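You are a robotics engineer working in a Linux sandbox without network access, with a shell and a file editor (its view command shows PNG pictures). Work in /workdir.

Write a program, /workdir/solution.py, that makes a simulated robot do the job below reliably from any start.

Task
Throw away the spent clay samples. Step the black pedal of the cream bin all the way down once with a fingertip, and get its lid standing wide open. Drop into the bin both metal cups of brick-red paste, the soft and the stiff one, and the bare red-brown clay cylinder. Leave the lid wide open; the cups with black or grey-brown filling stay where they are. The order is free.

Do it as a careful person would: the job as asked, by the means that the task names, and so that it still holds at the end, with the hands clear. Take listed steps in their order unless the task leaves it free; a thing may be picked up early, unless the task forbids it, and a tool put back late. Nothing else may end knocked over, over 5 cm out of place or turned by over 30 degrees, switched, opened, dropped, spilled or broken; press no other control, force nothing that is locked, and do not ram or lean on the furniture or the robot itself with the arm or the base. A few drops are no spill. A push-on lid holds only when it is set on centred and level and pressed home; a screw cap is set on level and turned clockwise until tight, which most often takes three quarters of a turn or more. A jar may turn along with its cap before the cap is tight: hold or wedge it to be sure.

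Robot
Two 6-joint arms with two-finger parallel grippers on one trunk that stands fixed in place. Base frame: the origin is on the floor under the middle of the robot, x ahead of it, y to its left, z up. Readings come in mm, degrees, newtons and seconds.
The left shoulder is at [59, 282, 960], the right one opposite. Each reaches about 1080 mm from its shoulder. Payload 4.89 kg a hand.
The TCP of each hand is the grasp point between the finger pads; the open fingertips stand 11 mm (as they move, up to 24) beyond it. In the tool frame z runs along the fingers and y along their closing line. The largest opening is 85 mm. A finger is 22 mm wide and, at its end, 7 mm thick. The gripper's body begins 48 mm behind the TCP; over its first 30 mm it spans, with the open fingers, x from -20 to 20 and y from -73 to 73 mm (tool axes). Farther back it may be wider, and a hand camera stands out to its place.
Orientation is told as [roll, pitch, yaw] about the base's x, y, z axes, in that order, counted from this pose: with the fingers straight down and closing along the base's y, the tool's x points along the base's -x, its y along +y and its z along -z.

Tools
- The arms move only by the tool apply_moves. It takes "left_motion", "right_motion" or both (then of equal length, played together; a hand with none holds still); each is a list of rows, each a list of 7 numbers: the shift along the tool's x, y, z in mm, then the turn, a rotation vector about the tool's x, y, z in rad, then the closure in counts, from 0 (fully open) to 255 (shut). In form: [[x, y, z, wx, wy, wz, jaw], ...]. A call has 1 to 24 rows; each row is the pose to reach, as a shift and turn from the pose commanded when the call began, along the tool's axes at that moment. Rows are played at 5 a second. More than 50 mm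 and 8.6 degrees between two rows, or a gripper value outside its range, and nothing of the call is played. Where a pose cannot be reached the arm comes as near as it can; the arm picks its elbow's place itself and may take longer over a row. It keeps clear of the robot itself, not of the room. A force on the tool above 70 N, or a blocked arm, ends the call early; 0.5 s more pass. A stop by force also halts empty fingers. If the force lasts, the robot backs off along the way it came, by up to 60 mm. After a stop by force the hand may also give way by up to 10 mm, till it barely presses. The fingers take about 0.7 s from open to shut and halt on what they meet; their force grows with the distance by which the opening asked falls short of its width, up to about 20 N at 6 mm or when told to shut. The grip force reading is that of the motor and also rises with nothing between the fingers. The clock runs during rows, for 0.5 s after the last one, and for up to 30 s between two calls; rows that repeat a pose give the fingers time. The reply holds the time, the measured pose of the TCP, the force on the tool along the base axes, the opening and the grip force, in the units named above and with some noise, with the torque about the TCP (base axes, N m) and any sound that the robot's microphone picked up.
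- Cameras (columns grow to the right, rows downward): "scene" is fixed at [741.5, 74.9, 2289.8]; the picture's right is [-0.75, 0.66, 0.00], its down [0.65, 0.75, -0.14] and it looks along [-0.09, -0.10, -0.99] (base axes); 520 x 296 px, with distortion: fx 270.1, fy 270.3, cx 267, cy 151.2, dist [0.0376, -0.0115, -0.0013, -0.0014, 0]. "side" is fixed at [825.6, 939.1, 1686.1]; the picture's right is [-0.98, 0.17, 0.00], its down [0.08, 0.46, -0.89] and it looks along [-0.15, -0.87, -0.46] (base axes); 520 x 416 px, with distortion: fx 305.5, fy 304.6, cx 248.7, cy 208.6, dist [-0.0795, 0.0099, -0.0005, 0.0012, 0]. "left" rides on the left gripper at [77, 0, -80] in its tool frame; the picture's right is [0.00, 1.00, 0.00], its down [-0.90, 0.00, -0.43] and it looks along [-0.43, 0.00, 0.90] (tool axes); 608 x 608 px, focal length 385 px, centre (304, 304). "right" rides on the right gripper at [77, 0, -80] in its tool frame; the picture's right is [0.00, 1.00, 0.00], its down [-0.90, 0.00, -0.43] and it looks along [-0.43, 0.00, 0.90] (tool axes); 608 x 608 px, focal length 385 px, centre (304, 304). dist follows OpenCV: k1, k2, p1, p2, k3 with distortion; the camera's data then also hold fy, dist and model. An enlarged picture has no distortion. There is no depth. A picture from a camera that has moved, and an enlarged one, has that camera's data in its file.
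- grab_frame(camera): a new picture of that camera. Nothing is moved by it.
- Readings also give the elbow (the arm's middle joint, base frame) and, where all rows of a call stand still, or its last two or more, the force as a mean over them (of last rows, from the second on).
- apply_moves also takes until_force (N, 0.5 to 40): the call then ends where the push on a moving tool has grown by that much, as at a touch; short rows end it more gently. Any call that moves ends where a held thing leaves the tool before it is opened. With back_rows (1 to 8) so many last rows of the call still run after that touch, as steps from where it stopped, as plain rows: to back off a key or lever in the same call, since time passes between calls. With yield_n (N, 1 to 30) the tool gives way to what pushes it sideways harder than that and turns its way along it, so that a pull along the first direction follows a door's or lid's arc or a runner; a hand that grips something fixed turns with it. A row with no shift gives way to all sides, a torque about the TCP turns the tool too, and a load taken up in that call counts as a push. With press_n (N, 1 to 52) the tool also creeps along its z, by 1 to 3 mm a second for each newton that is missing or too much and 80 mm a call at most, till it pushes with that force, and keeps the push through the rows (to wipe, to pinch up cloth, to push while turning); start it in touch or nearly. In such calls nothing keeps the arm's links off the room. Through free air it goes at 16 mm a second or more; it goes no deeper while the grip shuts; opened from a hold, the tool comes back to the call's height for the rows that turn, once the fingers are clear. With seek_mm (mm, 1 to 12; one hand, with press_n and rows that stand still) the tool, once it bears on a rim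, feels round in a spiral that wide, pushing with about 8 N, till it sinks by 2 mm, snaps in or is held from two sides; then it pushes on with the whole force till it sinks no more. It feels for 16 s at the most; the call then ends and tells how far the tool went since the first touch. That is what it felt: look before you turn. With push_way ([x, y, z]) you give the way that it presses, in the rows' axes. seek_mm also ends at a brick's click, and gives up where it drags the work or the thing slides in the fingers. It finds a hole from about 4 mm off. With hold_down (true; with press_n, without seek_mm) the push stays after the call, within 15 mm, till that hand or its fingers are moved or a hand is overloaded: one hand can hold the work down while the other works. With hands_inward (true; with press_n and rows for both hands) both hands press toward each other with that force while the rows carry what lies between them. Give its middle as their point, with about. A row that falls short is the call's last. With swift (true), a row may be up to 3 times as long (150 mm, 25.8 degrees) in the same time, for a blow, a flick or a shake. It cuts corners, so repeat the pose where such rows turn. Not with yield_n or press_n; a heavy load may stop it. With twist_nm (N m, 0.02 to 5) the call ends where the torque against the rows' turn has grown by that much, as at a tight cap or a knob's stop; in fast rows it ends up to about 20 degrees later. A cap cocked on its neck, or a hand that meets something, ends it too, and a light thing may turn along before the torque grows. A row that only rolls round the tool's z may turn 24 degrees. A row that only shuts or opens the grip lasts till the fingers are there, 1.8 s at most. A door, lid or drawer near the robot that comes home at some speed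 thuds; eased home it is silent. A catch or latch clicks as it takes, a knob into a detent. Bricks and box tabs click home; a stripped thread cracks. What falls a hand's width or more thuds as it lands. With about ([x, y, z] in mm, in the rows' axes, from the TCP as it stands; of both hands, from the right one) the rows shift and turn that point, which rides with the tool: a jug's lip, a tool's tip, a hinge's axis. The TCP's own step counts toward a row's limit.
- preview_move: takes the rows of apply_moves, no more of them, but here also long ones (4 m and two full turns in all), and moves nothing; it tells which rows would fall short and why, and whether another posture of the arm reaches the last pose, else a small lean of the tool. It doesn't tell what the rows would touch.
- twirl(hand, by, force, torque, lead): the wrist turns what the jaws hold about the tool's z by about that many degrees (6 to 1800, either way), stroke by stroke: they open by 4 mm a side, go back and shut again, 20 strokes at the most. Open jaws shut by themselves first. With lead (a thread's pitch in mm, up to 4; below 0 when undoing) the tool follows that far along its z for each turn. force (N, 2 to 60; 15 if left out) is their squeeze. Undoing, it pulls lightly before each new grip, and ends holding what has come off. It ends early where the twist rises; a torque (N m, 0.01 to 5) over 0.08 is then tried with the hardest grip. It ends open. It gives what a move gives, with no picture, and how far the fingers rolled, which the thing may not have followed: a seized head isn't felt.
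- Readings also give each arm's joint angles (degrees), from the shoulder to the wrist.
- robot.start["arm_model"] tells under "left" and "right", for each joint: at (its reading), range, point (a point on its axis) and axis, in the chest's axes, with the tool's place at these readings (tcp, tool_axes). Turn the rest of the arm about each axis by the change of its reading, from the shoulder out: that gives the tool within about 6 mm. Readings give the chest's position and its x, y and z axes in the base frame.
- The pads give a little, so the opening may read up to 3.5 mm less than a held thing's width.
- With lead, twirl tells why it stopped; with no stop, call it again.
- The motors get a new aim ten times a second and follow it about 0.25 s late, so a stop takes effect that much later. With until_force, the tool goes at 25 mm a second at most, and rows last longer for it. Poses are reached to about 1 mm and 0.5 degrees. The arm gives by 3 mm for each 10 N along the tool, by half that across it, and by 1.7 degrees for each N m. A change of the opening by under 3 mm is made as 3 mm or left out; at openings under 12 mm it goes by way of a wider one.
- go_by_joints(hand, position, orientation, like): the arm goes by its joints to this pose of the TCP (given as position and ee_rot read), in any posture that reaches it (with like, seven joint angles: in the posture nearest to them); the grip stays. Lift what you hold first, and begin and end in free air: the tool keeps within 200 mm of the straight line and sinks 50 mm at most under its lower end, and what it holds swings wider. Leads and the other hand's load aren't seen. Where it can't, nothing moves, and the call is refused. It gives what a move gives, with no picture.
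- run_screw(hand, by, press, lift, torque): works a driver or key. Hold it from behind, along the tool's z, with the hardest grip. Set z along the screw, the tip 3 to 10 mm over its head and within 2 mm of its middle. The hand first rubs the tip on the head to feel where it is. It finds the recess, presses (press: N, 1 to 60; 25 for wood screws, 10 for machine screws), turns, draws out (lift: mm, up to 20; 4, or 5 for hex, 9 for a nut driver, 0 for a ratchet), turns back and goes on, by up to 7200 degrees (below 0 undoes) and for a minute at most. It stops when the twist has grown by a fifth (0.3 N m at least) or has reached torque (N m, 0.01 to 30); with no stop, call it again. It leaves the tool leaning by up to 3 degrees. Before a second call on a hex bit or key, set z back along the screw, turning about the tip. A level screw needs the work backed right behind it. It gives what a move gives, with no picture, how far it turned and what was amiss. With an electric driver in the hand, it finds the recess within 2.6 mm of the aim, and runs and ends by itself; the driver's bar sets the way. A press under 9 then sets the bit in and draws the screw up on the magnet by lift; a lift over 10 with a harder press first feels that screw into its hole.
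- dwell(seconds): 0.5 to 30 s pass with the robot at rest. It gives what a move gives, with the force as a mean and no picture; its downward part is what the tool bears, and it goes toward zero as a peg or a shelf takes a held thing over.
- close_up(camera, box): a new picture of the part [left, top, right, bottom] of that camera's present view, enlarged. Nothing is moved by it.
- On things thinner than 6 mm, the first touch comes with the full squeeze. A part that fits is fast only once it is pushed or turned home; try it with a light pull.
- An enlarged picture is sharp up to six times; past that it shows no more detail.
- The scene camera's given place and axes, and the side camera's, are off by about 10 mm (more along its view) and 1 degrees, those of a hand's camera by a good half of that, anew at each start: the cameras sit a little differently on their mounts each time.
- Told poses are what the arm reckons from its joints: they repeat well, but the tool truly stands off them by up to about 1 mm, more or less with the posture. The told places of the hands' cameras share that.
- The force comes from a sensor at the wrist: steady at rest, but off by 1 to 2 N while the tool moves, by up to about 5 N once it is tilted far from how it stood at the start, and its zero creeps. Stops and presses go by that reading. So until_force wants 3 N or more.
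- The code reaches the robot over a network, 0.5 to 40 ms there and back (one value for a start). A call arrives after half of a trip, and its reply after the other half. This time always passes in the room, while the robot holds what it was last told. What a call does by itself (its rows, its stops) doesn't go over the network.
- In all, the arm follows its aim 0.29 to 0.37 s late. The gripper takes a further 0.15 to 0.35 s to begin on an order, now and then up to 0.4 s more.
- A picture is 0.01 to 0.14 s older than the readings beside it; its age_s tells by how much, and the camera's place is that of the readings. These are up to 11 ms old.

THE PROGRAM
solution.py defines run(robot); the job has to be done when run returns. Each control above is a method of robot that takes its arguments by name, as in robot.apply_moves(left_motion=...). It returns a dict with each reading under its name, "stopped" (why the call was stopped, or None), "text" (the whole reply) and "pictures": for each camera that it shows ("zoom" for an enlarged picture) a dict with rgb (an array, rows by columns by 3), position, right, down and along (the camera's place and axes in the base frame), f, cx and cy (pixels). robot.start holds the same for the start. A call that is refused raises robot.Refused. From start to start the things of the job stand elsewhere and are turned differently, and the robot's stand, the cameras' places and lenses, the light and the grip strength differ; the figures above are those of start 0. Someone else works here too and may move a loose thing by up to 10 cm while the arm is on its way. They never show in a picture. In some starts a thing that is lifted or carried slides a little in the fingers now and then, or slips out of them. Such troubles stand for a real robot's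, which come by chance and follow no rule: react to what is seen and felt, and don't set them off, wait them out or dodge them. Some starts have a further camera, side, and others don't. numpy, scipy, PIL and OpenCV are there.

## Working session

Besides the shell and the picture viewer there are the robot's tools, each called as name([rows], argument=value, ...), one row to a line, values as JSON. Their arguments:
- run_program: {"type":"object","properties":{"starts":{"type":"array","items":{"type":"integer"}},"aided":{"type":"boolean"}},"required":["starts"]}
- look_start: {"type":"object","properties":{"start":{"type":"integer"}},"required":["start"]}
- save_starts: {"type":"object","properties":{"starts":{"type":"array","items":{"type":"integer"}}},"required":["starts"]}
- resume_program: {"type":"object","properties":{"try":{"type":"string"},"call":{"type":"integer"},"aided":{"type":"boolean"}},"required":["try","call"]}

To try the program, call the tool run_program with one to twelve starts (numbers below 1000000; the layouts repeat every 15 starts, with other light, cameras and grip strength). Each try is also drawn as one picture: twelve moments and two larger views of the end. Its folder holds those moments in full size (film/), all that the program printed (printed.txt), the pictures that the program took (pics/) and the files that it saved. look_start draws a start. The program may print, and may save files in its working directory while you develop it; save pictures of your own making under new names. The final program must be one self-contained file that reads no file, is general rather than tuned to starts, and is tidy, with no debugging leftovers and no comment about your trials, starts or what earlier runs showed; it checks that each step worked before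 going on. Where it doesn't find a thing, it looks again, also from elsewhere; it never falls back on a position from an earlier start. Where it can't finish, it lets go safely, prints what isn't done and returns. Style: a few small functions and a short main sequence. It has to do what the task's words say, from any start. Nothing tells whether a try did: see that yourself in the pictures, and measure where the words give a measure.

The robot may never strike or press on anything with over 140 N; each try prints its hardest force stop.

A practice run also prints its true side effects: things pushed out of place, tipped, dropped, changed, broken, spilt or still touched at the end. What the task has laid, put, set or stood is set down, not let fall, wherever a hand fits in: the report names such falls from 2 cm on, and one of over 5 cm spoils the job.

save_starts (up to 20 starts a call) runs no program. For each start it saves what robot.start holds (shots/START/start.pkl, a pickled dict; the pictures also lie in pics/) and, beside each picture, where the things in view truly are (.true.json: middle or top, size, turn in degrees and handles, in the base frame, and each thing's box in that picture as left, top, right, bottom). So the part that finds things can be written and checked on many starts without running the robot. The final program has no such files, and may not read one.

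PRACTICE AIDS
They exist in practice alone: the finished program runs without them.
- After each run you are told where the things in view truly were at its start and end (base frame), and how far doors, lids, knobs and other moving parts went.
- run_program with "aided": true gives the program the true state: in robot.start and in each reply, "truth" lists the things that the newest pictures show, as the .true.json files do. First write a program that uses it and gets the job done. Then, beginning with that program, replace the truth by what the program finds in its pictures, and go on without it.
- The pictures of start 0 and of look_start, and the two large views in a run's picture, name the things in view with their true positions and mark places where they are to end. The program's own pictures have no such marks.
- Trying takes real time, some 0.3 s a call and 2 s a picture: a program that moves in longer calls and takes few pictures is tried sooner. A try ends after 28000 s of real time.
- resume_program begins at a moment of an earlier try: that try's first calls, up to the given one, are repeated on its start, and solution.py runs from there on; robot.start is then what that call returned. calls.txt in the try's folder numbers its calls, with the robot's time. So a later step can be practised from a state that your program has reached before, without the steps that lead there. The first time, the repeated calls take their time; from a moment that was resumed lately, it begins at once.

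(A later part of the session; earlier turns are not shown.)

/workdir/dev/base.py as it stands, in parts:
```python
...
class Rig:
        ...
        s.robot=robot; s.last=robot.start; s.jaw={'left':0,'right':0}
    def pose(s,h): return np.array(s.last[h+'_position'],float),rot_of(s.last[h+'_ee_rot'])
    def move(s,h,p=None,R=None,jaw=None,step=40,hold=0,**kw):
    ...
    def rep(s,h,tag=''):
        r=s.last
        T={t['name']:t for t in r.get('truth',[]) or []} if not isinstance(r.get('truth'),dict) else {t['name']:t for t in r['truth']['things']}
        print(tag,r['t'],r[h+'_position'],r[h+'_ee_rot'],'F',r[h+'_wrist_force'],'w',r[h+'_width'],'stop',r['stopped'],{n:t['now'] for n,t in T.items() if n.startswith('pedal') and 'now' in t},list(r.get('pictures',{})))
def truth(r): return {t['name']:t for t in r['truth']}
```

run_program(starts=[0], aided=true)

```text
start 0: the program ran to its end; ended at 27 s after 20 calls; force stops 0; side effects: none; picture: runs/004_start0/film.png
truly, at the start (base frame, mm): pedal middle [580.0, -250.0, 909.0], turned to -0.0 degrees (shut 0.0, open 6.0); pedal bin lid middle [729.0, -250.0, 1233.0], turned to -0.0 degrees (shut 0.0, open 94.0); stiff paste cup middle [715.0, -37.0, 895.0], turned 158.0 degrees; pedal bin middle [730.0, -250.0, 1042.0], turned -90.0 degrees; stiff clay core middle [686.0, 435.0, 908.0], turned 116.0 degrees; soft paste cup middle [897.0, 109.0, 899.0], turned -72.0 degrees
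truly, at the end (base frame, mm): pedal middle [580.0, -250.0, 909.0], turned to -0.0 degrees (shut 0.0, open 6.0); pedal bin lid middle [729.0, -250.0, 1233.0], turned to -0.0 degrees (shut 0.0, open 94.0); stiff paste cup middle [715.0, -37.0, 895.0], turned 158.0 degrees; pedal bin middle [730.0, -250.0, 1042.0], turned -90.0 degrees; stiff clay core middle [686.0, 435.0, 908.0], turned 116.0 degrees; soft paste cup middle [897.0, 109.0, 899.0], turned -72.0 degrees; soil penetrometer start button middle [901.0, 310.0, 979.0], slid to -0.0 (shut 0.0, open 4.0); soil penetrometer zero button middle [901.0, 282.0, 979.0], slid to -0.0 (shut 0.0, open 4.0); soil penetrometer power switch middle [899.0, 253.0, 973.0], turned to 7.0 degrees (shut -7.0, open 7.0); soil penetrometer cone middle [1050.0, 335.0, 1181.0], slid to 0.0 (shut 0.0, open 35.0); clay paste cup middle [1050.0, 335.0, 1060.0], turned -180.0 degrees; soil penetrometer head middle [1074.0, 338.0, 1334.0], slid to 0.0 (shut 0.0, open 88.0)
truly, parts that move: pedal turns from 0 (shut) to 6 (open) degrees: -0 at the start, -0 to -0 on the way, -0 at the end; pedal bin lid turns from 0 (shut) to 94 (open) degrees: -0 at the start, -0 to -0 on the way, -0 at the end; soil penetrometer power switch turns from -7 (shut) to 7 (open) degrees: 7 at the start, 7 to 7 on the way, 7 at the end; soil penetrometer cone slides from 0 (shut) to 35 (open) mm: 0 at the start, 0 to 0 on the way, 0 at the end; sealant penetrometer start button slides from 0 (shut) to 4 (open) mm: -0 at the start, -0 to -0 on the way, -0 at the end; sealant penetrometer zero button slides from 0 (shut) to 4 (open) mm: -0 at the start, -0 to -0 on the way, -0 at the end; sealant penetrometer cone slides from 0 (shut) to 35 (open) mm: 0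 at the start, 0 to 0 on the way, 0 at the end; soil penetrometer zero button slides from 0 (shut) to 4 (open) mm: -0 at the start, -0 to -0 on the way, -0 at the end
 3.3 [469.7, 200.5, 1380.9] [0.6, -62.3, -80.1] F [5.0, 2.3, 0.6] w 85.3 stop None {'pedal': -0.0, 'pedal bin lid': -0.0} []
 5.5 [480.4, -259.7, 1300.4] [0.0, 0.0, 0.0] F [0.0, -0.4, -0.4] w 85.3 stop None {'pedal': -0.0, 'pedal bin lid': -0.0} []
 9.6 [479.9, -260.2, 1300.3] [0.1, -0.1, 89.9] F [-0.1, 0.2, -0.3] w 85.3 stop None {'pedal': -0.0, 'pedal bin lid': -0.0} []
 11.5 [479.7, -260.2, 1299.3] [0.0, 0.0, 89.9] F [-0.9, -0.3, -0.1] w 0.0 stop None {'pedal': -0.0, 'pedal bin lid': -0.0} []
 14.4 [479.7, -260.2, 1299.8] [0.0, 0.0, 45.1] F [-0.5, -0.1, 0.0] w 51.7 stop None {'pedal': -0.0, 'pedal bin lid': -0.0} []
 22.3 [750.2, 130.7, 1149.5] [-0.2, -11.1, 0.1] F [-0.5, 0.2, -0.6] w 85.3 stop None {'pedal': -0.0, 'pedal bin lid': -0.0} []
 24.8 [650.1, 130.3, 1080.0] [0.4, -51.6, 0.0] F [0.0, 0.0, 0.7] w 85.3 stop None {'pedal': -0.0, 'pedal bin lid': -0.0} []
 27.3 [651.2, 300.1, 1199.8] [-0.7, -63.3, 0.6] F [-0.1, -0.4, 0.1] w 85.3 stop None {'pedal': -0.0, 'pedal bin lid': -0.0} []
```

```bash
cd /workdir; ls runs/004_start0; cat > dev/geo.py <<'E'
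import pickle,cv2,numpy as np,sys
sys.path.insert(0,'dev')
from base import *
out=pickle.load(open('runs/004_start0/geo.pkl','rb'))
def rays(p,P):
    d=P-p['position']; z=d@p['along']; return np.stack([p['cx']+p['f']*(d@p['right'])/z,p['cy']+p['f']*(d@p['down'])/z],-1)
ims=[]
for tag,p,r in out[:4]:
    # rectify onto plane y=-260
    xs=np.arange(-180,180,.6); zs=np.arange(330,-60,-.6)
    X,Z=np.meshgrid(xs,zs); P=np.stack([480+X,np.full_like(X,-260),1300+Z],-1)
    uv=rays(p,P).astype(np.float32)
    im=cv2.remap(p['rgb'][:,:,::-1].copy(),uv[...,0],uv[...,1],cv2.INTER_CUBIC)
    im=(255*(im/255.)**.6).astype(np.uint8)
    for x in range(-150,151,50):
        u=int((x+180)/.6); cv2.line(im,(u,0),(u,im.shape[0]),(0,255,255),1); cv2.putText(im,str(x),(u+2,12),0,.4,(0,0,255))
    for z in range(-50,331,50):
        v=int((330-z)/.6); cv2.line(im,(0,v),(im.shape[1],v),(0,255,255),1); cv2.putText(im,str(z),(2,v-2),0,.4,(0,0,255))
    ims.append(im)
cv2.imwrite('dev/t.png',np.hstack(ims[:3]))
ims=[cv2.resize(p['rgb'][:,:,::-1],(int(p['rgb'].shape[1]*608/p['rgb'].shape[0]),608)) for t,p,r in out[4:]]
for t,p,r in out[4:]: print(t,p['rgb'].shape,p['f'],p['cx'],p['cy'])
a=np.hstack(ims[:3]); b=np.hstack(ims[3:]); W=max(a.shape[1],b.shape[1])
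cv2.imwrite('dev/t2.png',np.vstack([np.pad(x,((0,0),(0,W-x.shape[1]),(0,0))) for x in(a,b)]))
for t,p,r in out[4:7]:
    for x in r['truth']: print(t,{k:v for k,v in x.items() if k in('name','centre','size','foot_top_z')})
E
python3 dev/geo.py
```

```text
calls.txt
film
film.png
geo.pkl
pics
printed.txt
solution.py
tray (608, 608, 3) 384.6 304.0 304.0
tray2 (608, 608, 3) 384.6 304.0 304.0
pen (608, 608, 3) 384.6 304.0 304.0
sz (295, 520, 3) 365.1 295.5 109.1
sz2 (295, 520, 3) 799.6 383.4 209.9
side (417, 520, 3) 376.1 372.0 143.2
tray {'name': 'pedal', 'centre': [580.0, -250.0, 909.0]}
tray {'name': 'pedal bin lid', 'centre': [729.0, -250.0, 1233.0]}
tray {'name': 'stiff paste cup', 'centre': [715.0, -37.0, 895.0], 'size': [64.0, 64.0, 50.0], 'foot_top_z': [870.0, 920.0]}
tray {'name': 'pedal bin', 'centre': [730.0, -250.0, 1042.0], 'size': [250.0, 250.0, 345.0], 'foot_top_z': [870.0, 1215.0]}
tray {'name': 'stiff clay core', 'centre': [686.0, 435.0, 908.0], 'size': [38.0, 38.0, 76.0], 'foot_top_z': [870.0, 946.0]}
tray {'name': 'soft paste cup', 'centre': [897.0, 109.0, 899.0], 'size': [64.0, 64.0, 50.0], 'foot_top_z': [874.0, 924.0]}
tray {'name': 'soil penetrometer power switch', 'centre': [899.0, 253.0, 973.0]}
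tray {'name': 'soil penetrometer zero button', 'centre': [901.0, 282.0, 979.0]}
tray {'name': 'soil penetrometer start button', 'centre': [901.0, 310.0, 979.0]}
tray {'name': 'cup tray', 'centre': [980.0, 90.0, 877.0], 'size': [250.0, 190.0, 14.0], 'foot_top_z': [870.0, 884.0]}
tray {'name': 'soil penetrometer cone', 'centre': [1050.0, 335.0, 1181.0]}
tray {'name': 'joint sealant tin', 'centre': [1025.0, 95.0, 899.0], 'size': [64.0, 64.0, 50.0], 'foot_top_z': [874.0, 924.0]}
tray {'name': 'clay paste cup', 'centre': [1050.0, 335.0, 1060.0], 'size': [64.0, 64.0, 50.0], 'foot_top_z': [1035.0, 1085.0]}
tray {'name': 'soil penetrometer', 'centre': [1030.0, 335.0, 1177.0], 'size': [220.0, 290.0, 614.0], 'foot_top_z': [870.0, 1484.0]}
tray {'name': 'sealant penetrometer cone', 'centre': [1050.0, -155.0, 1181.0]}
tray {'name': 'joint sealant tin', 'centre': [1050.0, -155.0, 1060.0], 'size': [64.0, 64.0, 50.0], 'foot_top_z': [1035.0, 1085.0]}
tray2 {'name': 'pedal', 'centre': [580.0, -250.0, 909.0]}
tray2 {'name': 'pedal bin lid', 'centre': [729.0, -250.0, 1233.0]}
tray2 {'name': 'stiff paste cup', 'centre': [715.0, -37.0, 895.0], 'size': [64.0, 64.0, 50.0], 'foot_top_z': [870.0, 920.0]}
tray2 {'name': 'pedal bin', 'centre': [730.0, -250.0, 1042.0], 'size': [250.0, 250.0, 345.0], 'foot_top_z': [870.0, 1215.0]}
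tray2 {'name': 'stiff clay core', 'centre': [686.0, 435.0, 908.0], 'size': [38.0, 38.0, 76.0], 'foot_top_z': [870.0, 946.0]}
tray2 {'name': 'soft paste cup', 'centre': [897.0, 109.0, 899.0], 'size': [64.0, 64.0, 50.0], 'foot_top_z': [874.0, 924.0]}
tray2 {'name': 'soil penetrometer power switch', 'centre': [899.0, 253.0, 973.0]}
tray2 {'name': 'soil penetrometer zero button', 'centre': [901.0, 282.0, 979.0]}
tray2 {'name': 'soil penetrometer start button', 'centre': [901.0, 310.0, 979.0]}
tray2 {'name': 'cup tray', 'centre': [980.0, 90.0, 877.0], 'size': [250.0, 190.0, 14.0], 'foot_top_z': [870.0, 884.0]}
tray2 {'name': 'joint sealant tin', 'centre': [1025.0, 95.0, 899.0], 'size': [64.0, 64.0, 50.0], 'foot_top_z': [874.0, 924.0]}
tray2 {'name': 'clay paste cup', 'centre': [1050.0, 335.0, 1060.0], 'size': [64.0, 64.0, 50.0], 'foot_top_z': [1035.0, 1085.0]}
pen {'name': 'pedal', 'centre': [580.0, -250.0, 909.0]}
pen {'name': 'pedal bin lid', 'centre': [729.0, -250.0, 1233.0]}
pen {'name': 'stiff paste cup', 'centre': [715.0, -37.0, 895.0], 'size': [64.0, 64.0, 50.0], 'foot_top_z': [870.0, 920.0]}
pen {'name': 'pedal bin', 'centre': [730.0, -250.0, 1042.0], 'size': [250.0, 250.0, 345.0], 'foot_top_z': [870.0, 1215.0]}
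pen {'name': 'stiff clay core', 'centre': [686.0, 435.0, 908.0], 'size': [38.0, 38.0, 76.0], 'foot_top_z': [870.0, 946.0]}
pen {'name': 'soft paste cup', 'centre': [897.0, 109.0, 899.0], 'size': [64.0, 64.0, 50.0], 'foot_top_z': [874.0, 924.0]}
pen {'name': 'soil penetrometer start button', 'centre': [901.0, 310.0, 979.0]}
pen {'name': 'soil penetrometer zero button', 'centre': [901.0, 282.0, 979.0]}
pen {'name': 'soil penetrometer power switch', 'centre': [899.0, 253.0, 973.0]}
pen {'name': 'soil penetrometer cone', 'centre': [1050.0, 335.0, 1181.0]}
pen {'name': 'clay paste cup', 'centre': [1050.0, 335.0, 1060.0], 'size': [64.0, 64.0, 50.0], 'foot_top_z': [1035.0, 1085.0]}
pen {'name': 'soil penetrometer head', 'centre': [1074.0, 338.0, 1334.0]}
```

View /workdir/dev/t.png

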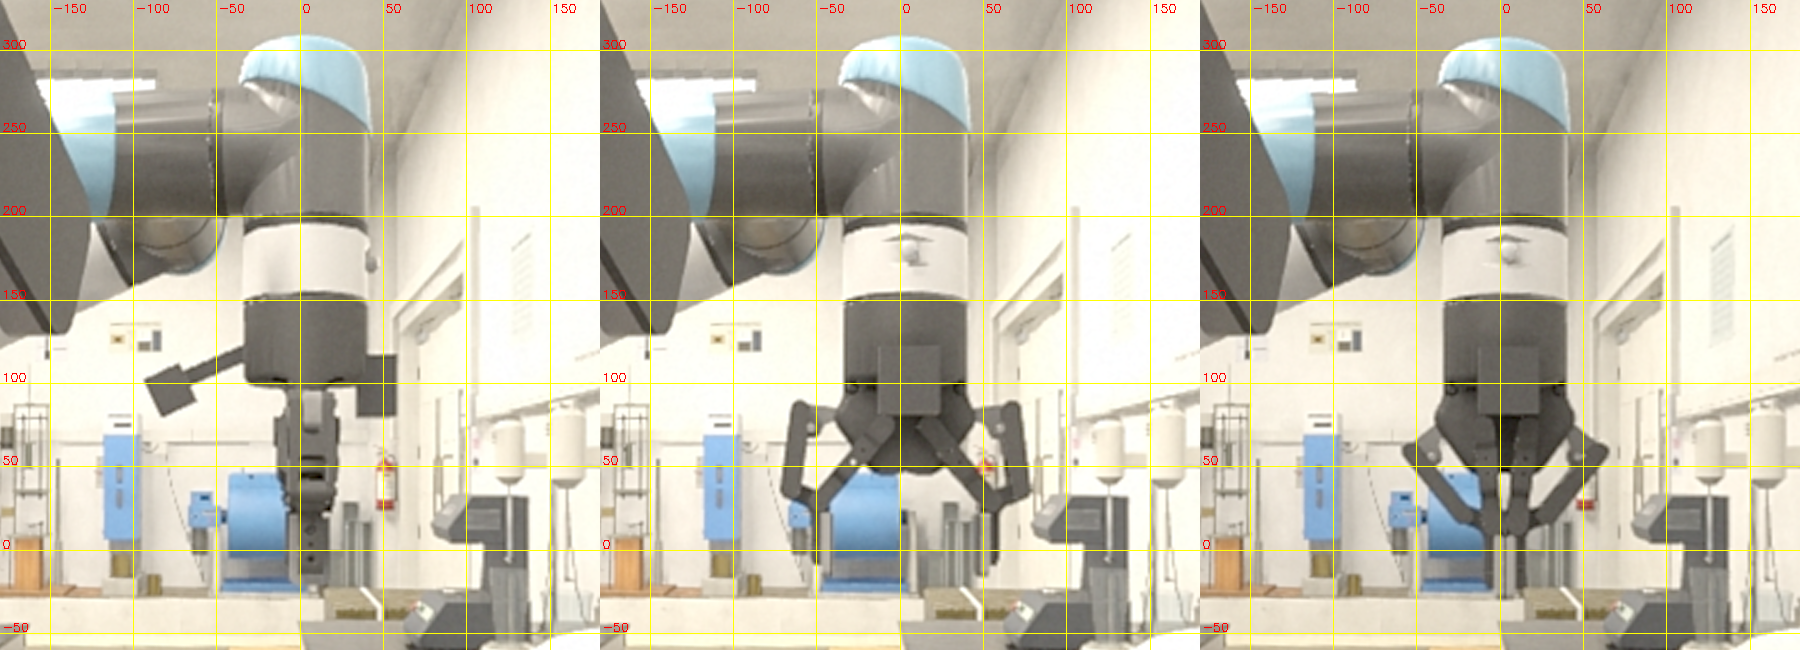

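View /workdir/dev/t2.png

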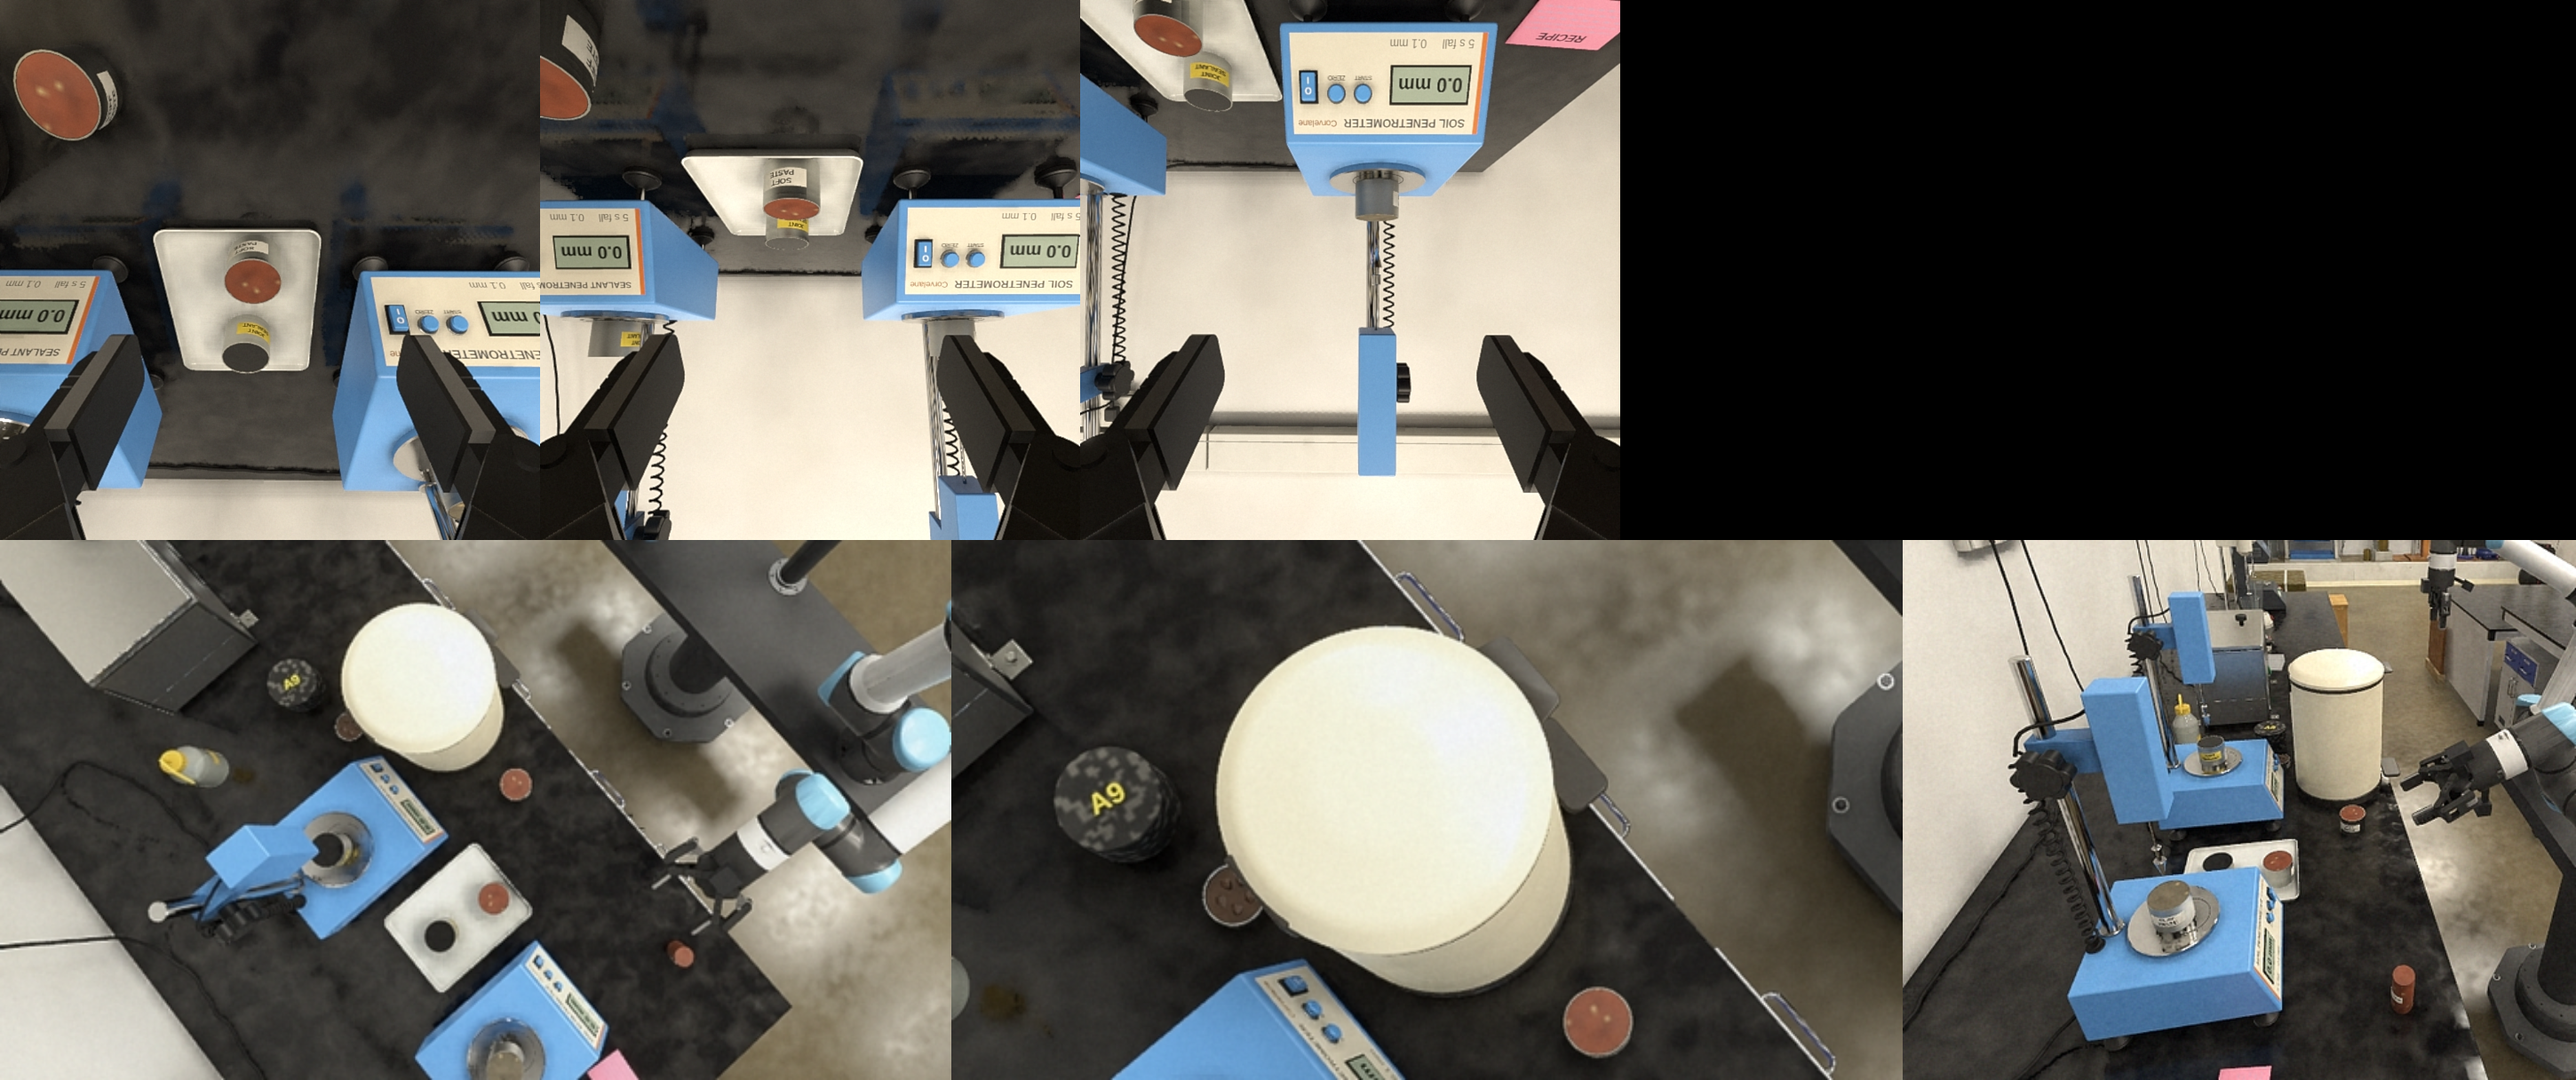

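save_starts(starts=[20,21,22,23,24,25,26,27,28,29,30,31,32,33,34,35,36,37,38,39])

```text
shots/20: start.pkl, pics/000_scene.true.json, pics/000_right.true.json, pics/000_left.true.json, pics/000_side.true.json
shots/21: start.pkl, pics/000_scene.true.json, pics/000_right.true.json, pics/000_left.true.json, pics/000_side.true.json
shots/22: start.pkl, pics/000_scene.true.json, pics/000_right.true.json, pics/000_left.true.json, pics/000_side.true.json
shots/23: start.pkl, pics/000_scene.true.json, pics/000_right.true.json, pics/000_left.true.json, pics/000_side.true.json
shots/24: start.pkl, pics/000_scene.true.json, pics/000_right.true.json, pics/000_left.true.json, pics/000_side.true.json
shots/25: start.pkl, pics/000_scene.true.json, pics/000_right.true.json, pics/000_left.true.json, pics/000_side.true.json
shots/26: start.pkl, pics/000_scene.true.json, pics/000_right.true.json, pics/000_left.true.json, pics/000_side.true.json
shots/27: start.pkl, pics/000_scene.true.json, pics/000_right.true.json, pics/000_left.true.json, pics/000_side.true.json
shots/28: start.pkl, pics/000_scene.true.json, pics/000_right.true.json, pics/000_left.true.json, pics/000_side.true.json
shots/29: start.pkl, pics/000_scene.true.json, pics/000_right.true.json, pics/000_left.true.json, pics/000_side.true.json
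shots/30: start.pkl, pics/000_scene.true.json, pics/000_right.true.json, pics/000_left.true.json, pics/000_side.true.json
shots/31: start.pkl, pics/000_scene.true.json, pics/000_right.true.json, pics/000_left.true.json, pics/000_side.true.json
shots/32: start.pkl, pics/000_scene.true.json, pics/000_right.true.json, pics/000_left.true.json, pics/000_side.true.json
shots/33: start.pkl, pics/000_scene.true.json, pics/000_right.true.json, pics/000_left.true.json, pics/000_side.true.json
shots/34: start.pkl, pics/000_scene.true.json, pics/000_right.true.json, pics/000_left.true.json, pics/000_side.true.json
shots/35: start.pkl, pics/000_scene.true.json, pics/000_right.true.json, pics/000_left.true.json, pics/000_side.true.json
shots/36: start.pkl, pics/000_scene.true.json, pics/000_right.true.json, pics/000_left.true.json, pics/000_side.true.json
shots/37: start.pkl, pics/000_scene.true.json, pics/000_right.true.json, pics/000_left.true.json, pics/000_side.true.json
shots/38: start.pkl, pics/000_scene.true.json, pics/000_right.true.json, pics/000_left.true.json, pics/000_side.true.json
shots/39: start.pkl, pics/000_scene.true.json, pics/000_right.true.json, pics/000_left.true.json, pics/000_side.true.json
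```

save_starts(starts=[40,41,42,43,44,45,46,47,48,49,50,51,52,53,54,55,56,57,58,59])

```text
shots/40: start.pkl, pics/000_scene.true.json, pics/000_right.true.json, pics/000_left.true.json, pics/000_side.true.json
shots/41: start.pkl, pics/000_scene.true.json, pics/000_right.true.json, pics/000_left.true.json, pics/000_side.true.json
shots/42: start.pkl, pics/000_scene.true.json, pics/000_right.true.json, pics/000_left.true.json, pics/000_side.true.json
shots/43: start.pkl, pics/000_scene.true.json, pics/000_right.true.json, pics/000_left.true.json, pics/000_side.true.json
shots/44: start.pkl, pics/000_scene.true.json, pics/000_right.true.json, pics/000_left.true.json, pics/000_side.true.json
shots/45: start.pkl, pics/000_scene.true.json, pics/000_right.true.json, pics/000_left.true.json, pics/000_side.true.json
shots/46: start.pkl, pics/000_scene.true.json, pics/000_right.true.json, pics/000_left.true.json, pics/000_side.true.json
shots/47: start.pkl, pics/000_scene.true.json, pics/000_right.true.json, pics/000_left.true.json, pics/000_side.true.json
shots/48: start.pkl, pics/000_scene.true.json, pics/000_right.true.json, pics/000_left.true.json, pics/000_side.true.json
shots/49: start.pkl, pics/000_scene.true.json, pics/000_right.true.json, pics/000_left.true.json, pics/000_side.true.json
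shots/50: start.pkl, pics/000_scene.true.json, pics/000_right.true.json, pics/000_left.true.json, pics/000_side.true.json
shots/51: start.pkl, pics/000_scene.true.json, pics/000_right.true.json, pics/000_left.true.json, pics/000_side.true.json
shots/52: start.pkl, pics/000_scene.true.json, pics/000_right.true.json, pics/000_left.true.json, pics/000_side.true.json
shots/53: start.pkl, pics/000_scene.true.json, pics/000_right.true.json, pics/000_left.true.json, pics/000_side.true.json
shots/54: start.pkl, pics/000_scene.true.json, pics/000_right.true.json, pics/000_left.true.json, pics/000_side.true.json
shots/55: start.pkl, pics/000_scene.true.json, pics/000_right.true.json, pics/000_left.true.json, pics/000_side.true.json
shots/56: start.pkl, pics/000_scene.true.json, pics/000_right.true.json, pics/000_left.true.json, pics/000_side.true.json
shots/57: start.pkl, pics/000_scene.true.json, pics/000_right.true.json, pics/000_left.true.json, pics/000_side.true.json
shots/58: start.pkl, pics/000_scene.true.json, pics/000_right.true.json, pics/000_left.true.json, pics/000_side.true.json
shots/59: start.pkl, pics/000_scene.true.json, pics/000_right.true.json, pics/000_left.true.json, pics/000_side.true.json
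```

save_starts(starts=[60,61,62,63,64,65,66,67,68,69,70,71,72,73,74,75,76,77,78,79])

```text
shots/60: start.pkl, pics/000_scene.true.json, pics/000_right.true.json, pics/000_left.true.json, pics/000_side.true.json
shots/61: start.pkl, pics/000_scene.true.json, pics/000_right.true.json, pics/000_left.true.json, pics/000_side.true.json
shots/62: start.pkl, pics/000_scene.true.json, pics/000_right.true.json, pics/000_left.true.json, pics/000_side.true.json
shots/63: start.pkl, pics/000_scene.true.json, pics/000_right.true.json, pics/000_left.true.json, pics/000_side.true.json
shots/64: start.pkl, pics/000_scene.true.json, pics/000_right.true.json, pics/000_left.true.json, pics/000_side.true.json
shots/65: start.pkl, pics/000_scene.true.json, pics/000_right.true.json, pics/000_left.true.json, pics/000_side.true.json
shots/66: start.pkl, pics/000_scene.true.json, pics/000_right.true.json, pics/000_left.true.json, pics/000_side.true.json
shots/67: start.pkl, pics/000_scene.true.json, pics/000_right.true.json, pics/000_left.true.json, pics/000_side.true.json
shots/68: start.pkl, pics/000_scene.true.json, pics/000_right.true.json, pics/000_left.true.json, pics/000_side.true.json
shots/69: start.pkl, pics/000_scene.true.json, pics/000_right.true.json, pics/000_left.true.json, pics/000_side.true.json
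shots/70: start.pkl, pics/000_scene.true.json, pics/000_right.true.json, pics/000_left.true.json, pics/000_side.true.json
shots/71: start.pkl, pics/000_scene.true.json, pics/000_right.true.json, pics/000_left.true.json, pics/000_side.true.json
shots/72: start.pkl, pics/000_scene.true.json, pics/000_right.true.json, pics/000_left.true.json, pics/000_side.true.json
shots/73: start.pkl, pics/000_scene.true.json, pics/000_right.true.json, pics/000_left.true.json, pics/000_side.true.json
shots/74: start.pkl, pics/000_scene.true.json, pics/000_right.true.json, pics/000_left.true.json, pics/000_side.true.json
shots/75: start.pkl, pics/000_scene.true.json, pics/000_right.true.json, pics/000_left.true.json, pics/000_side.true.json
shots/76: start.pkl, pics/000_scene.true.json, pics/000_right.true.json, pics/000_left.true.json, pics/000_side.true.json
shots/77: start.pkl, pics/000_scene.true.json, pics/000_right.true.json, pics/000_left.true.json, pics/000_side.true.json
shots/78: start.pkl, pics/000_scene.true.json, pics/000_right.true.json, pics/000_left.true.json, pics/000_side.true.json
shots/79: start.pkl, pics/000_scene.true.json, pics/000_right.true.json, pics/000_left.true.json, pics/000_side.true.json
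```

save_starts(starts=[93,108,123,138,153,168,92,107,122,137,99,114,129,144,102,117,132,91,96,90])

```text
shots/93: start.pkl, pics/000_scene.true.json, pics/000_right.true.json, pics/000_left.true.json, pics/000_side.true.json
shots/108: start.pkl, pics/000_scene.true.json, pics/000_right.true.json, pics/000_left.true.json, pics/000_side.true.json
shots/123: start.pkl, pics/000_scene.true.json, pics/000_right.true.json, pics/000_left.true.json, pics/000_side.true.json
shots/138: start.pkl, pics/000_scene.true.json, pics/000_right.true.json, pics/000_left.true.json, pics/000_side.true.json
shots/153: start.pkl, pics/000_scene.true.json, pics/000_right.true.json, pics/000_left.true.json, pics/000_side.true.json
shots/168: start.pkl, pics/000_scene.true.json, pics/000_right.true.json, pics/000_left.true.json, pics/000_side.true.json
shots/92: start.pkl, pics/000_scene.true.json, pics/000_right.true.json, pics/000_left.true.json, pics/000_side.true.json
shots/107: start.pkl, pics/000_scene.true.json, pics/000_right.true.json, pics/000_left.true.json, pics/000_side.true.json
shots/122: start.pkl, pics/000_scene.true.json, pics/000_right.true.json, pics/000_left.true.json, pics/000_side.true.json
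shots/137: start.pkl, pics/000_scene.true.json, pics/000_right.true.json, pics/000_left.true.json, pics/000_side.true.json
shots/99: start.pkl, pics/000_scene.true.json, pics/000_right.true.json, pics/000_left.true.json, pics/000_side.true.json
shots/114: start.pkl, pics/000_scene.true.json, pics/000_right.true.json, pics/000_left.true.json, pics/000_side.true.json
shots/129: start.pkl, pics/000_scene.true.json, pics/000_right.true.json, pics/000_left.true.json, pics/000_side.true.json
shots/144: start.pkl, pics/000_scene.true.json, pics/000_right.true.json, pics/000_left.true.json, pics/000_side.true.json
shots/102: start.pkl, pics/000_scene.true.json, pics/000_right.true.json, pics/000_left.true.json, pics/000_side.true.json
shots/117: start.pkl, pics/000_scene.true.json, pics/000_right.true.json, pics/000_left.true.json, pics/000_side.true.json
shots/132: start.pkl, pics/000_scene.true.json, pics/000_right.true.json, pics/000_left.true.json, pics/000_side.true.json
shots/91: start.pkl, pics/000_scene.true.json, pics/000_right.true.json, pics/000_left.true.json, pics/000_side.true.json
shots/96: start.pkl, pics/000_scene.true.json, pics/000_right.true.json, pics/000_left.true.json, pics/000_side.true.json
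shots/90: start.pkl, pics/000_scene.true.json, pics/000_right.true.json, pics/000_left.true.json, pics/000_side.true.json
```

```bash
cd /workdir; cat > dev/shots.py <<'E'
import pickle,json,glob,os,numpy as np,cv2
ALL=sorted(int(os.path.basename(p)) for p in glob.glob('/workdir/shots/*'))
def load(s):
    d=pickle.load(open(f'/workdir/shots/{s}/start.pkl','rb'))
    T={}
    for f in glob.glob(f'/workdir/shots/{s}/pics/*.true.json'):
        for t in json.load(open(f))['things']: T[t['name']]=t
    return d,T
def boxes(s,cam):
    return {t['name']:t.get('box') for t in json.load(open(f'/workdir/shots/{s}/pics/000_{cam}.true.json'))['things']}
def tile(ims,n):
    H=max(i.shape[0] for i in ims); W=max(i.shape[1] for i in ims)
    ims=[np.pad(i,((0,H-i.shape[0]),(0,W-i.shape[1]),(0,0))) for i in ims]
    while len(ims)%n: ims.append(np.zeros_like(ims[0]))
    return np.vstack([np.hstack(ims[i:i+n]) for i in range(0,len(ims),n)])
E
cat > dev/a.py <<'E'
import sys; sys.path.insert(0,'dev')
from shots import *
ims=[]
for s in ALL:
    d,T=load(s); p=d['pictures']['scene']
    b=boxes(s,'scene')
    miss=[n for n in ['soft paste cup','stiff paste cup','stiff clay core','pedal bin lid','pedal'] if not b.get(n)]
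    print(s,s%15,p['position'],round(p['f']),np.round(p['along'],2),p['rgb'].shape,p['model'],np.round(p['dist'][:2],2),miss,sorted(set(T)-{'soft paste cup','stiff paste cup','stiff clay core','pedal bin lid','pedal','pedal bin'}))
    if s>=15:
        im=cv2.resize(p['rgb'][:,:,::-1],None,fx=.62,fy=.62,interpolation=cv2.INTER_AREA); cv2.putText(im,str(s),(3,16),0,.6,(0,255,255),2); ims.append(im)
cv2.imwrite('dev/t.png',tile(ims[:48],6)); cv2.imwrite('dev/t2.png',tile(ims[48:],6))
E
python3 dev/a.py | awk 'NR%1==0' | cut -c1-150
```

```text
0 0 [ 741.5   74.9 2289.8] 270 [-0.09 -0.1  -0.99] (296, 520, 3) radial [ 0.04 -0.01] [] []
1 1 [ 346.2 -109.4 2211.1] 312 [ 0.33  0.07 -0.94] (296, 520, 3) radial [ 0.04 -0.01] [] []
2 2 [ 932.1  213.9 2272.5] 294 [-0.13 -0.17 -0.98] (296, 520, 3) radial [ 0.04 -0.01] ['pedal'] []
3 3 [  62.   234.2 2283.6] 330 [ 0.45  0.   -0.89] (296, 520, 3) radial [ 0.04 -0.01] [] []
4 4 [ 696.7  166.4 2274.1] 249 [-0.05 -0.19 -0.98] (296, 520, 3) radial [ 0.04 -0.01] [] []
5 5 [ 494.9 -299.4 2194.1] 330 [ 0.23  0.16 -0.96] (296, 520, 3) radial [ 0.04 -0.01] [] []
6 6 [ 576.4  218.1 2253.8] 294 [ 0.04 -0.29 -0.96] (296, 520, 3) radial [ 0.04 -0.01] [] []
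7 7 [ 323.7  -74.2 2214. ] 315 [ 0.3   0.06 -0.95] (296, 520, 3) radial [ 0.04 -0.01] [] []
8 8 [ 382.3  -82.2 2228.6] 323 [ 0.3   0.04 -0.95] (296, 520, 3) radial [ 0.04 -0.01] [] []
9 9 [ 857.    10.1 2217.6] 319 [-0.24 -0.07 -0.97] (296, 520, 3) radial [ 0.04 -0.01] ['pedal'] []
10 10 [ 739.   130.6 2292.5] 243 [-0.04 -0.19 -0.98] (296, 520, 3) radial [ 0.04 -0.01] [] []
11 11 [ 517.8 -191.4 2257.7] 283 [ 0.17  0.02 -0.99] (296, 520, 3) radial [ 0.04 -0.01] [] []
12 12 [ 504.   157.7 2264.6] 398 [ 0.1  -0.15 -0.98] (296, 520, 3) radial [ 0.04 -0.01] [] []
13 13 [ 683.4  305.4 2208.9] 274 [-0.03 -0.31 -0.95] (296, 520, 3) radial [ 0.04 -0.01] [] []
14 14 [ 748.2  251.6 2259.1] 261 [-0.03 -0.25 -0.97] (296, 520, 3) radial [ 0.04 -0.01] [] []
15 0 [ 727.8   65.4 2291.5] 270 [-0.09 -0.08 -0.99] (296, 520, 3) radial [ 0.04 -0.01] [] []
16 1 [ 397.     3.  2241.5] 336 [ 0.31 -0.   -0.95] (296, 520, 3) radial [ 0.04 -0.01] [] []
17 2 [1047.4  -79.  2230.5] 398 [-0.33  0.14 -0.93] (296, 520, 3) radial [ 0.04 -0.01] [] []
18 3 [ 352.3 1048.5 2077.6] 237 [ 0.13 -0.61 -0.78] (296, 520, 3) radial [ 0.04 -0.01] [] []
19 4 [ 413.5  170.8 2253.2] 302 [ 0.21 -0.24 -0.95] (296, 520, 3) radial [ 0.04 -0.01] [] []
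20 5 [ 431.2  -82.7 2220.6] 336 [ 0.27  0.02 -0.96] (296, 520, 3) radial [ 0.04 -0.01] [] []
21 6 [ 772.5  300.6 2225.5] 288 [-0.13 -0.35 -0.93] (296, 520, 3) radial [ 0.04 -0.01] [] []
22 7 [ 439.8   19.9 2256.2] 315 [ 0.23  0.   -0.97] (296, 520, 3) radial [ 0.04 -0.01] [] []
23 8 [ 880.7  235.7 2251.1] 229 [-0.11 -0.32 -0.94] (296, 520, 3) radial [ 0.04 -0.01] [] []
24 9 [ 507.6 -142.8 2191.8] 398 [ 0.21  0.02 -0.98] (296, 520, 3) radial [ 0.04 -0.01] [] []
25 10 [ 456.3  295.2 2247.9] 242 [ 0.16 -0.35 -0.92] (296, 520, 3) radial [ 0.04 -0.01] [] []
26 11 [ 791.9  157.9 2242.7] 306 [-0.1  -0.29 -0.95] (296, 520, 3) radial [ 0.04 -0.01] [] []
27 12 [ 562.5  221.5 2263.7] 365 [ 0.02 -0.15 -0.99] (296, 520, 3) radial [ 0.04 -0.01] [] []
28 13 [ 616.3   83.6 2239.9] 311 [ 0.03 -0.15 -0.99] (296, 520, 3) radial [ 0.04 -0.01] [] []
29 14 [ 741.2  258.1 2253.3] 264 [-0.03 -0.25 -0.97] (296, 520, 3) radial [ 0.04 -0.01] [] []
30 0 [ 545.4   36.1 2292.5] 284 [ 0.05 -0.13 -0.99] (296, 520, 3) radial [ 0.04 -0.01] [] []
31 1 [ 504.5  103.4 2268.1] 376 [ 0.27 -0.2  -0.94] (296, 520, 3) radial [ 0.04 -0.01] [] []
32 2 [ 662.4 -126.  2241.8] 398 [ 0.13  0.14 -0.98] (296, 520, 3) radial [ 0.04 -0.01] [] []
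33 3 [ 835.6  101.6 2285.8] 398 [-0.31  0.11 -0.94] (296, 520, 3) radial [ 0.04 -0.01] [] []
34 4 [ 564.3  136.1 2276.5] 264 [ 0.02 -0.09 -1.  ] (296, 520, 3) radial [ 0.04 -0.01] [] []
35 5 [ 623.4 -370.  2188.4] 398 [ 0.02  0.26 -0.97] (296, 520, 3) radial [ 0.04 -0.01] [] []
36 6 [ 577.4 -142.2 2266.5] 358 [ 0.03  0.07 -1.  ] (296, 520, 3) radial [ 0.04 -0.01] [] []
37 7 [ 403.8 -118.7 2229.2] 316 [ 0.2   0.04 -0.98] (296, 520, 3) radial [ 0.04 -0.01] [] []
38 8 [ 865.2  224.1 2256.2] 231 [-0.09 -0.31 -0.95] (296, 520, 3) radial [ 0.04 -0.01] [] []
39 9 [ 806.3  -43.9 2223.3] 346 [-0.12 -0.1  -0.99] (296, 520, 3) radial [ 0.04 -0.01] ['pedal'] []
40 10 [ 873.8  315.1 2242.6] 242 [-0.18 -0.34 -0.92] (296, 520, 3) radial [ 0.04 -0.01] [] []
41 11 [ 354.6   56.9 2227.6] 349 [ 0.36 -0.22 -0.91] (296, 520, 3) radial [ 0.04 -0.01] [] []
42 12 [ 449.9   39.2 2257.4] 322 [ 0.12  0.04 -0.99] (296, 520, 3) radial [ 0.04 -0.01] [] []
43 13 [ 648.8 -288.  2175.8] 398 [-0.03  0.25 -0.97] (296, 520, 3) radial [ 0.04 -0.01] [] []
44 14 [ 304.    85.9 2194.9] 312 [ 0.44 -0.07 -0.89] (296, 520, 3) radial [ 0.04 -0.01] [] []
45 0 [ 842.7  156.9 2267.2] 264 [-0.17 -0.23 -0.96] (296, 520, 3) radial [ 0.04 -0.01] [] []
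46 1 [ 378.4  -27.7 2233.4] 327 [ 0.31  0.02 -0.95] (296, 520, 3) radial [ 0.04 -0.01] [] []
47 2 [ 980.   234.1 2262.9] 292 [-0.2  -0.2  -0.96] (296, 520, 3) radial [ 0.04 -0.01] ['pedal'] []
48 3 [ 987.2 -263.9 2037.5] 386 [-0.49  0.53 -0.69] (296, 520, 3) radial [ 0.04 -0.01] [] []
49 4 [ 560.4  295.4 2256.3] 254 [ 0.01 -0.28 -0.96] (296, 520, 3) radial [ 0.04 -0.01] [] []
50 5 [ 524.5  113.9 2237.3] 281 [ 0.17 -0.26 -0.95] (296, 520, 3) radial [ 0.04 -0.01] [] []
51 6 [ 351.4   11.9 2234.3] 333 [ 0.33 -0.05 -0.94] (296, 520, 3) radial [ 0.04 -0.01] [] []
52 7 [ 399.6  -38.8 2241.6] 335 [ 0.21  0.04 -0.98] (296, 520, 3) radial [ 0.04 -0.01] [] []
53 8 [ 387.5   24.  2238.1] 332 [ 0.34 -0.04 -0.94] (296, 520, 3) radial [ 0.04 -0.01] [] []
54 9 [ 881.4   -3.7 2214.1] 316 [-0.26 -0.06 -0.96] (296, 520, 3) radial [ 0.04 -0.01] ['pedal'] []
55 10 [ 427.8  -31.7 2264. ] 334 [ 0.2   0.04 -0.98] (296, 520, 3) radial [ 0.04 -0.01] [] []
56 11 [ 573.7  137.8 2256.4] 345 [ 0.05 -0.31 -0.95] (296, 520, 3) radial [ 0.04 -0.01] [] []
57 12 [ 399.4 -160.5 2214.8] 361 [ 0.21  0.17 -0.96] (296, 520, 3) radial [ 0.04 -0.01] [] []
58 13 [ 373.7  -27.6 2187.6] 310 [ 0.33  0.04 -0.94] (296, 520, 3) radial [ 0.04 -0.01] [] []
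59 14 [ 453.4  -84.1 2229. ] 315 [ 0.2   0.04 -0.98] (296, 520, 3) radial [ 0.04 -0.01] [] []
60 0 [ 432.1  282.  2246. ] 244 [ 0.16 -0.36 -0.92] (296, 520, 3) radial [ 0.04 -0.01] [] []
61 1 [ 449.  -255.5 2204.9] 362 [ 0.23  0.18 -0.96] (296, 520, 3) radial [ 0.04 -0.01] [] []
62 2 [ 934.1 -208.7 2215.5] 398 [-0.17  0.26 -0.95] (296, 520, 3) radial [ 0.04 -0.01] [] []
63 3 [ 408.1  607.7 2330.7] 298 [ 0.11 -0.21 -0.97] (296, 520, 3) radial [ 0.04 -0.01] [] []
64 4 [ 543.4 -155.5 2243.1] 398 [ 0.03  0.19 -0.98] (296, 520, 3) radial [ 0.04 -0.01] [] []
65 5 [ 551.5 -327.8 2195.6] 378 [ 0.17  0.21 -0.96] (296, 520, 3) radial [ 0.04 -0.01] [] []
66 6 [ 333.7   -4.5 2228.4] 328 [ 0.34 -0.03 -0.94] (296, 520, 3) radial [ 0.04 -0.01] [] []
67 7 [ 648.4  311.3 2249.7] 271 [-0.04 -0.28 -0.96] (296, 520, 3) radial [ 0.04 -0.01] [] []
68 8 [ 497.4  223.5 2250. ] 305 [ 0.21 -0.34 -0.92] (296, 520, 3) radial [ 0.04 -0.01] [] []
69 9 [ 699.4 -285.6 2180.2] 398 [-0.07  0.17 -0.98] (296, 520, 3) radial [ 0.04 -0.01] [] []
70 10 [ 928.6  252.5 2243.3] 259 [-0.26 -0.29 -0.92] (296, 520, 3) radial [ 0.04 -0.01] [] []
71 11 [ 488.7   81.8 2255.9] 362 [ 0.19 -0.28 -0.94] (296, 520, 3) radial [ 0.04 -0.01] [] []
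72 12 [ 554.   113.5 2270.9] 398 [ 0.04 -0.09 -1.  ] (296, 520, 3) radial [ 0.04 -0.01] [] []
73 13 [ 660.4  255.8 2220.9] 283 [-0.02 -0.27 -0.96] (296, 520, 3) radial [ 0.04 -0.01] [] []
74 14 [ 449.5 -190.4 2201.4] 324 [ 0.26  0.11 -0.96] (296, 520, 3) radial [ 0.04 -0.01] [] []
75 0 [ 894.5  192.9 2249.4] 261 [-0.23 -0.26 -0.94] (296, 520, 3) radial [ 0.04 -0.01] [] []
76 1 [ 614.5   83.3 2282.7] 282 [ 0.06 -0.19 -0.98] (296, 520, 3) radial [ 0.04 -0.01] [] []
77 2 [ 463.3  -55.2 2207.5] 398 [ 0.33  0.12 -0.94] (296, 520, 3) radial [ 0.04 -0.01] [] []
78 3 [  81.6  258.1 2293.4] 330 [ 0.42 -0.02 -0.91] (296, 520, 3) radial [ 0.04 -0.01] [] []
79 4 [ 679.5  162.2 2275.5] 240 [-0.03 -0.21 -0.98] (296, 520, 3) radial [ 0.04 -0.01] [] []
90 0 [ 590.8  -56.6 2290.4] 293 [ 0.03  0.04 -1.  ] (296, 520, 3) radial [ 0.04 -0.01] [] []
91 1 [ 679.1  264.5 2262.8] 264 [-0.03 -0.27 -0.96] (296, 520, 3) radial [ 0.04 -0.01] [] []
92 2 [ 943.7 -192.5 2219.9] 398 [-0.18  0.24 -0.95] (296, 520, 3) radial [ 0.04 -0.01] [] []
93 3 [ 678.5  -48.5 2285.1] 398 [-0.19  0.33 -0.92] (296, 520, 3) radial [ 0.04 -0.01] [] []
96 6 [ 645.   197.7 2260.7] 316 [-0.04 -0.24 -0.97] (296, 520, 3) radial [ 0.04 -0.01] [] []
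99 9 [ 557.9 -198.5 2192.8] 398 [ 0.19  0.08 -0.98] (296, 520, 3) radial [ 0.04 -0.01] [] []
102 12 [ 600.9  296.7 2252. ] 328 [-0.01 -0.21 -0.98] (296, 520, 3) radial [ 0.04 -0.01] [] []
107 2 [ 722.1 -234.9 2212.2] 398 [ 0.02  0.28 -0.96] (296, 520, 3) radial [ 0.04 -0.01] [] []
108 3 [1133.2 -139.5 2010.3] 397 [-0.67  0.33 -0.67] (296, 520, 3) radial [ 0.04 -0.01] [] []
114 9 [ 956.5 -142.3 2188.6] 334 [-0.36  0.09 -0.93] (296, 520, 3) radial [ 0.04 -0.01] [] []
117 12 [ 306.4 -117.6 2196.9] 326 [ 0.29  0.16 -0.94] (296, 520, 3) radial [ 0.04 -0.01] [] []
122 2 [1101.9 -112.  2206.1] 379 [-0.37  0.19 -0.91] (296, 520, 3) radial [ 0.04 -0.01] [] []
123 3 [ 395.   595.1 2333.1] 303 [ 0.1  -0.2  -0.97] (296, 520, 3) radial [ 0.04 -0.01] [] []
129 9 [ 502.7 -236.8 2171.6] 398 [ 0.25  0.13 -0.96] (296, 520, 3) radial [ 0.04 -0.01] [] []
132 12 [ 393.4  257.  2230.4] 353 [ 0.23 -0.27 -0.93] (296, 520, 3) radial [ 0.04 -0.01] [] []
137 2 [1175.5   16.1 2203.4] 316 [-0.43  0.07 -0.9 ] (296, 520, 3) radial [ 0.04 -0.01] [] []
138 3 [1138.8 -400.7 2329.6] 398 [-0.46  0.49 -0.74] (296, 520, 3) radial [ 0.04 -0.01] [] []
144 9 [ 645.1  -34.5 2223.6] 398 [ 0.04 -0.11 -0.99] (296, 520, 3) radial [ 0.04 -0.01] ['pedal'] []
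153 3 [ 369.1  655.5 2312.7] 293 [ 0.12 -0.26 -0.96] (296, 520, 3) radial [ 0.04 -0.01] [] []
168 3 [ 333.7  590.8 2327.5] 316 [ 0.11 -0.2  -0.97] (296, 520, 3) radial [ 0.04 -0.01] [] []
```

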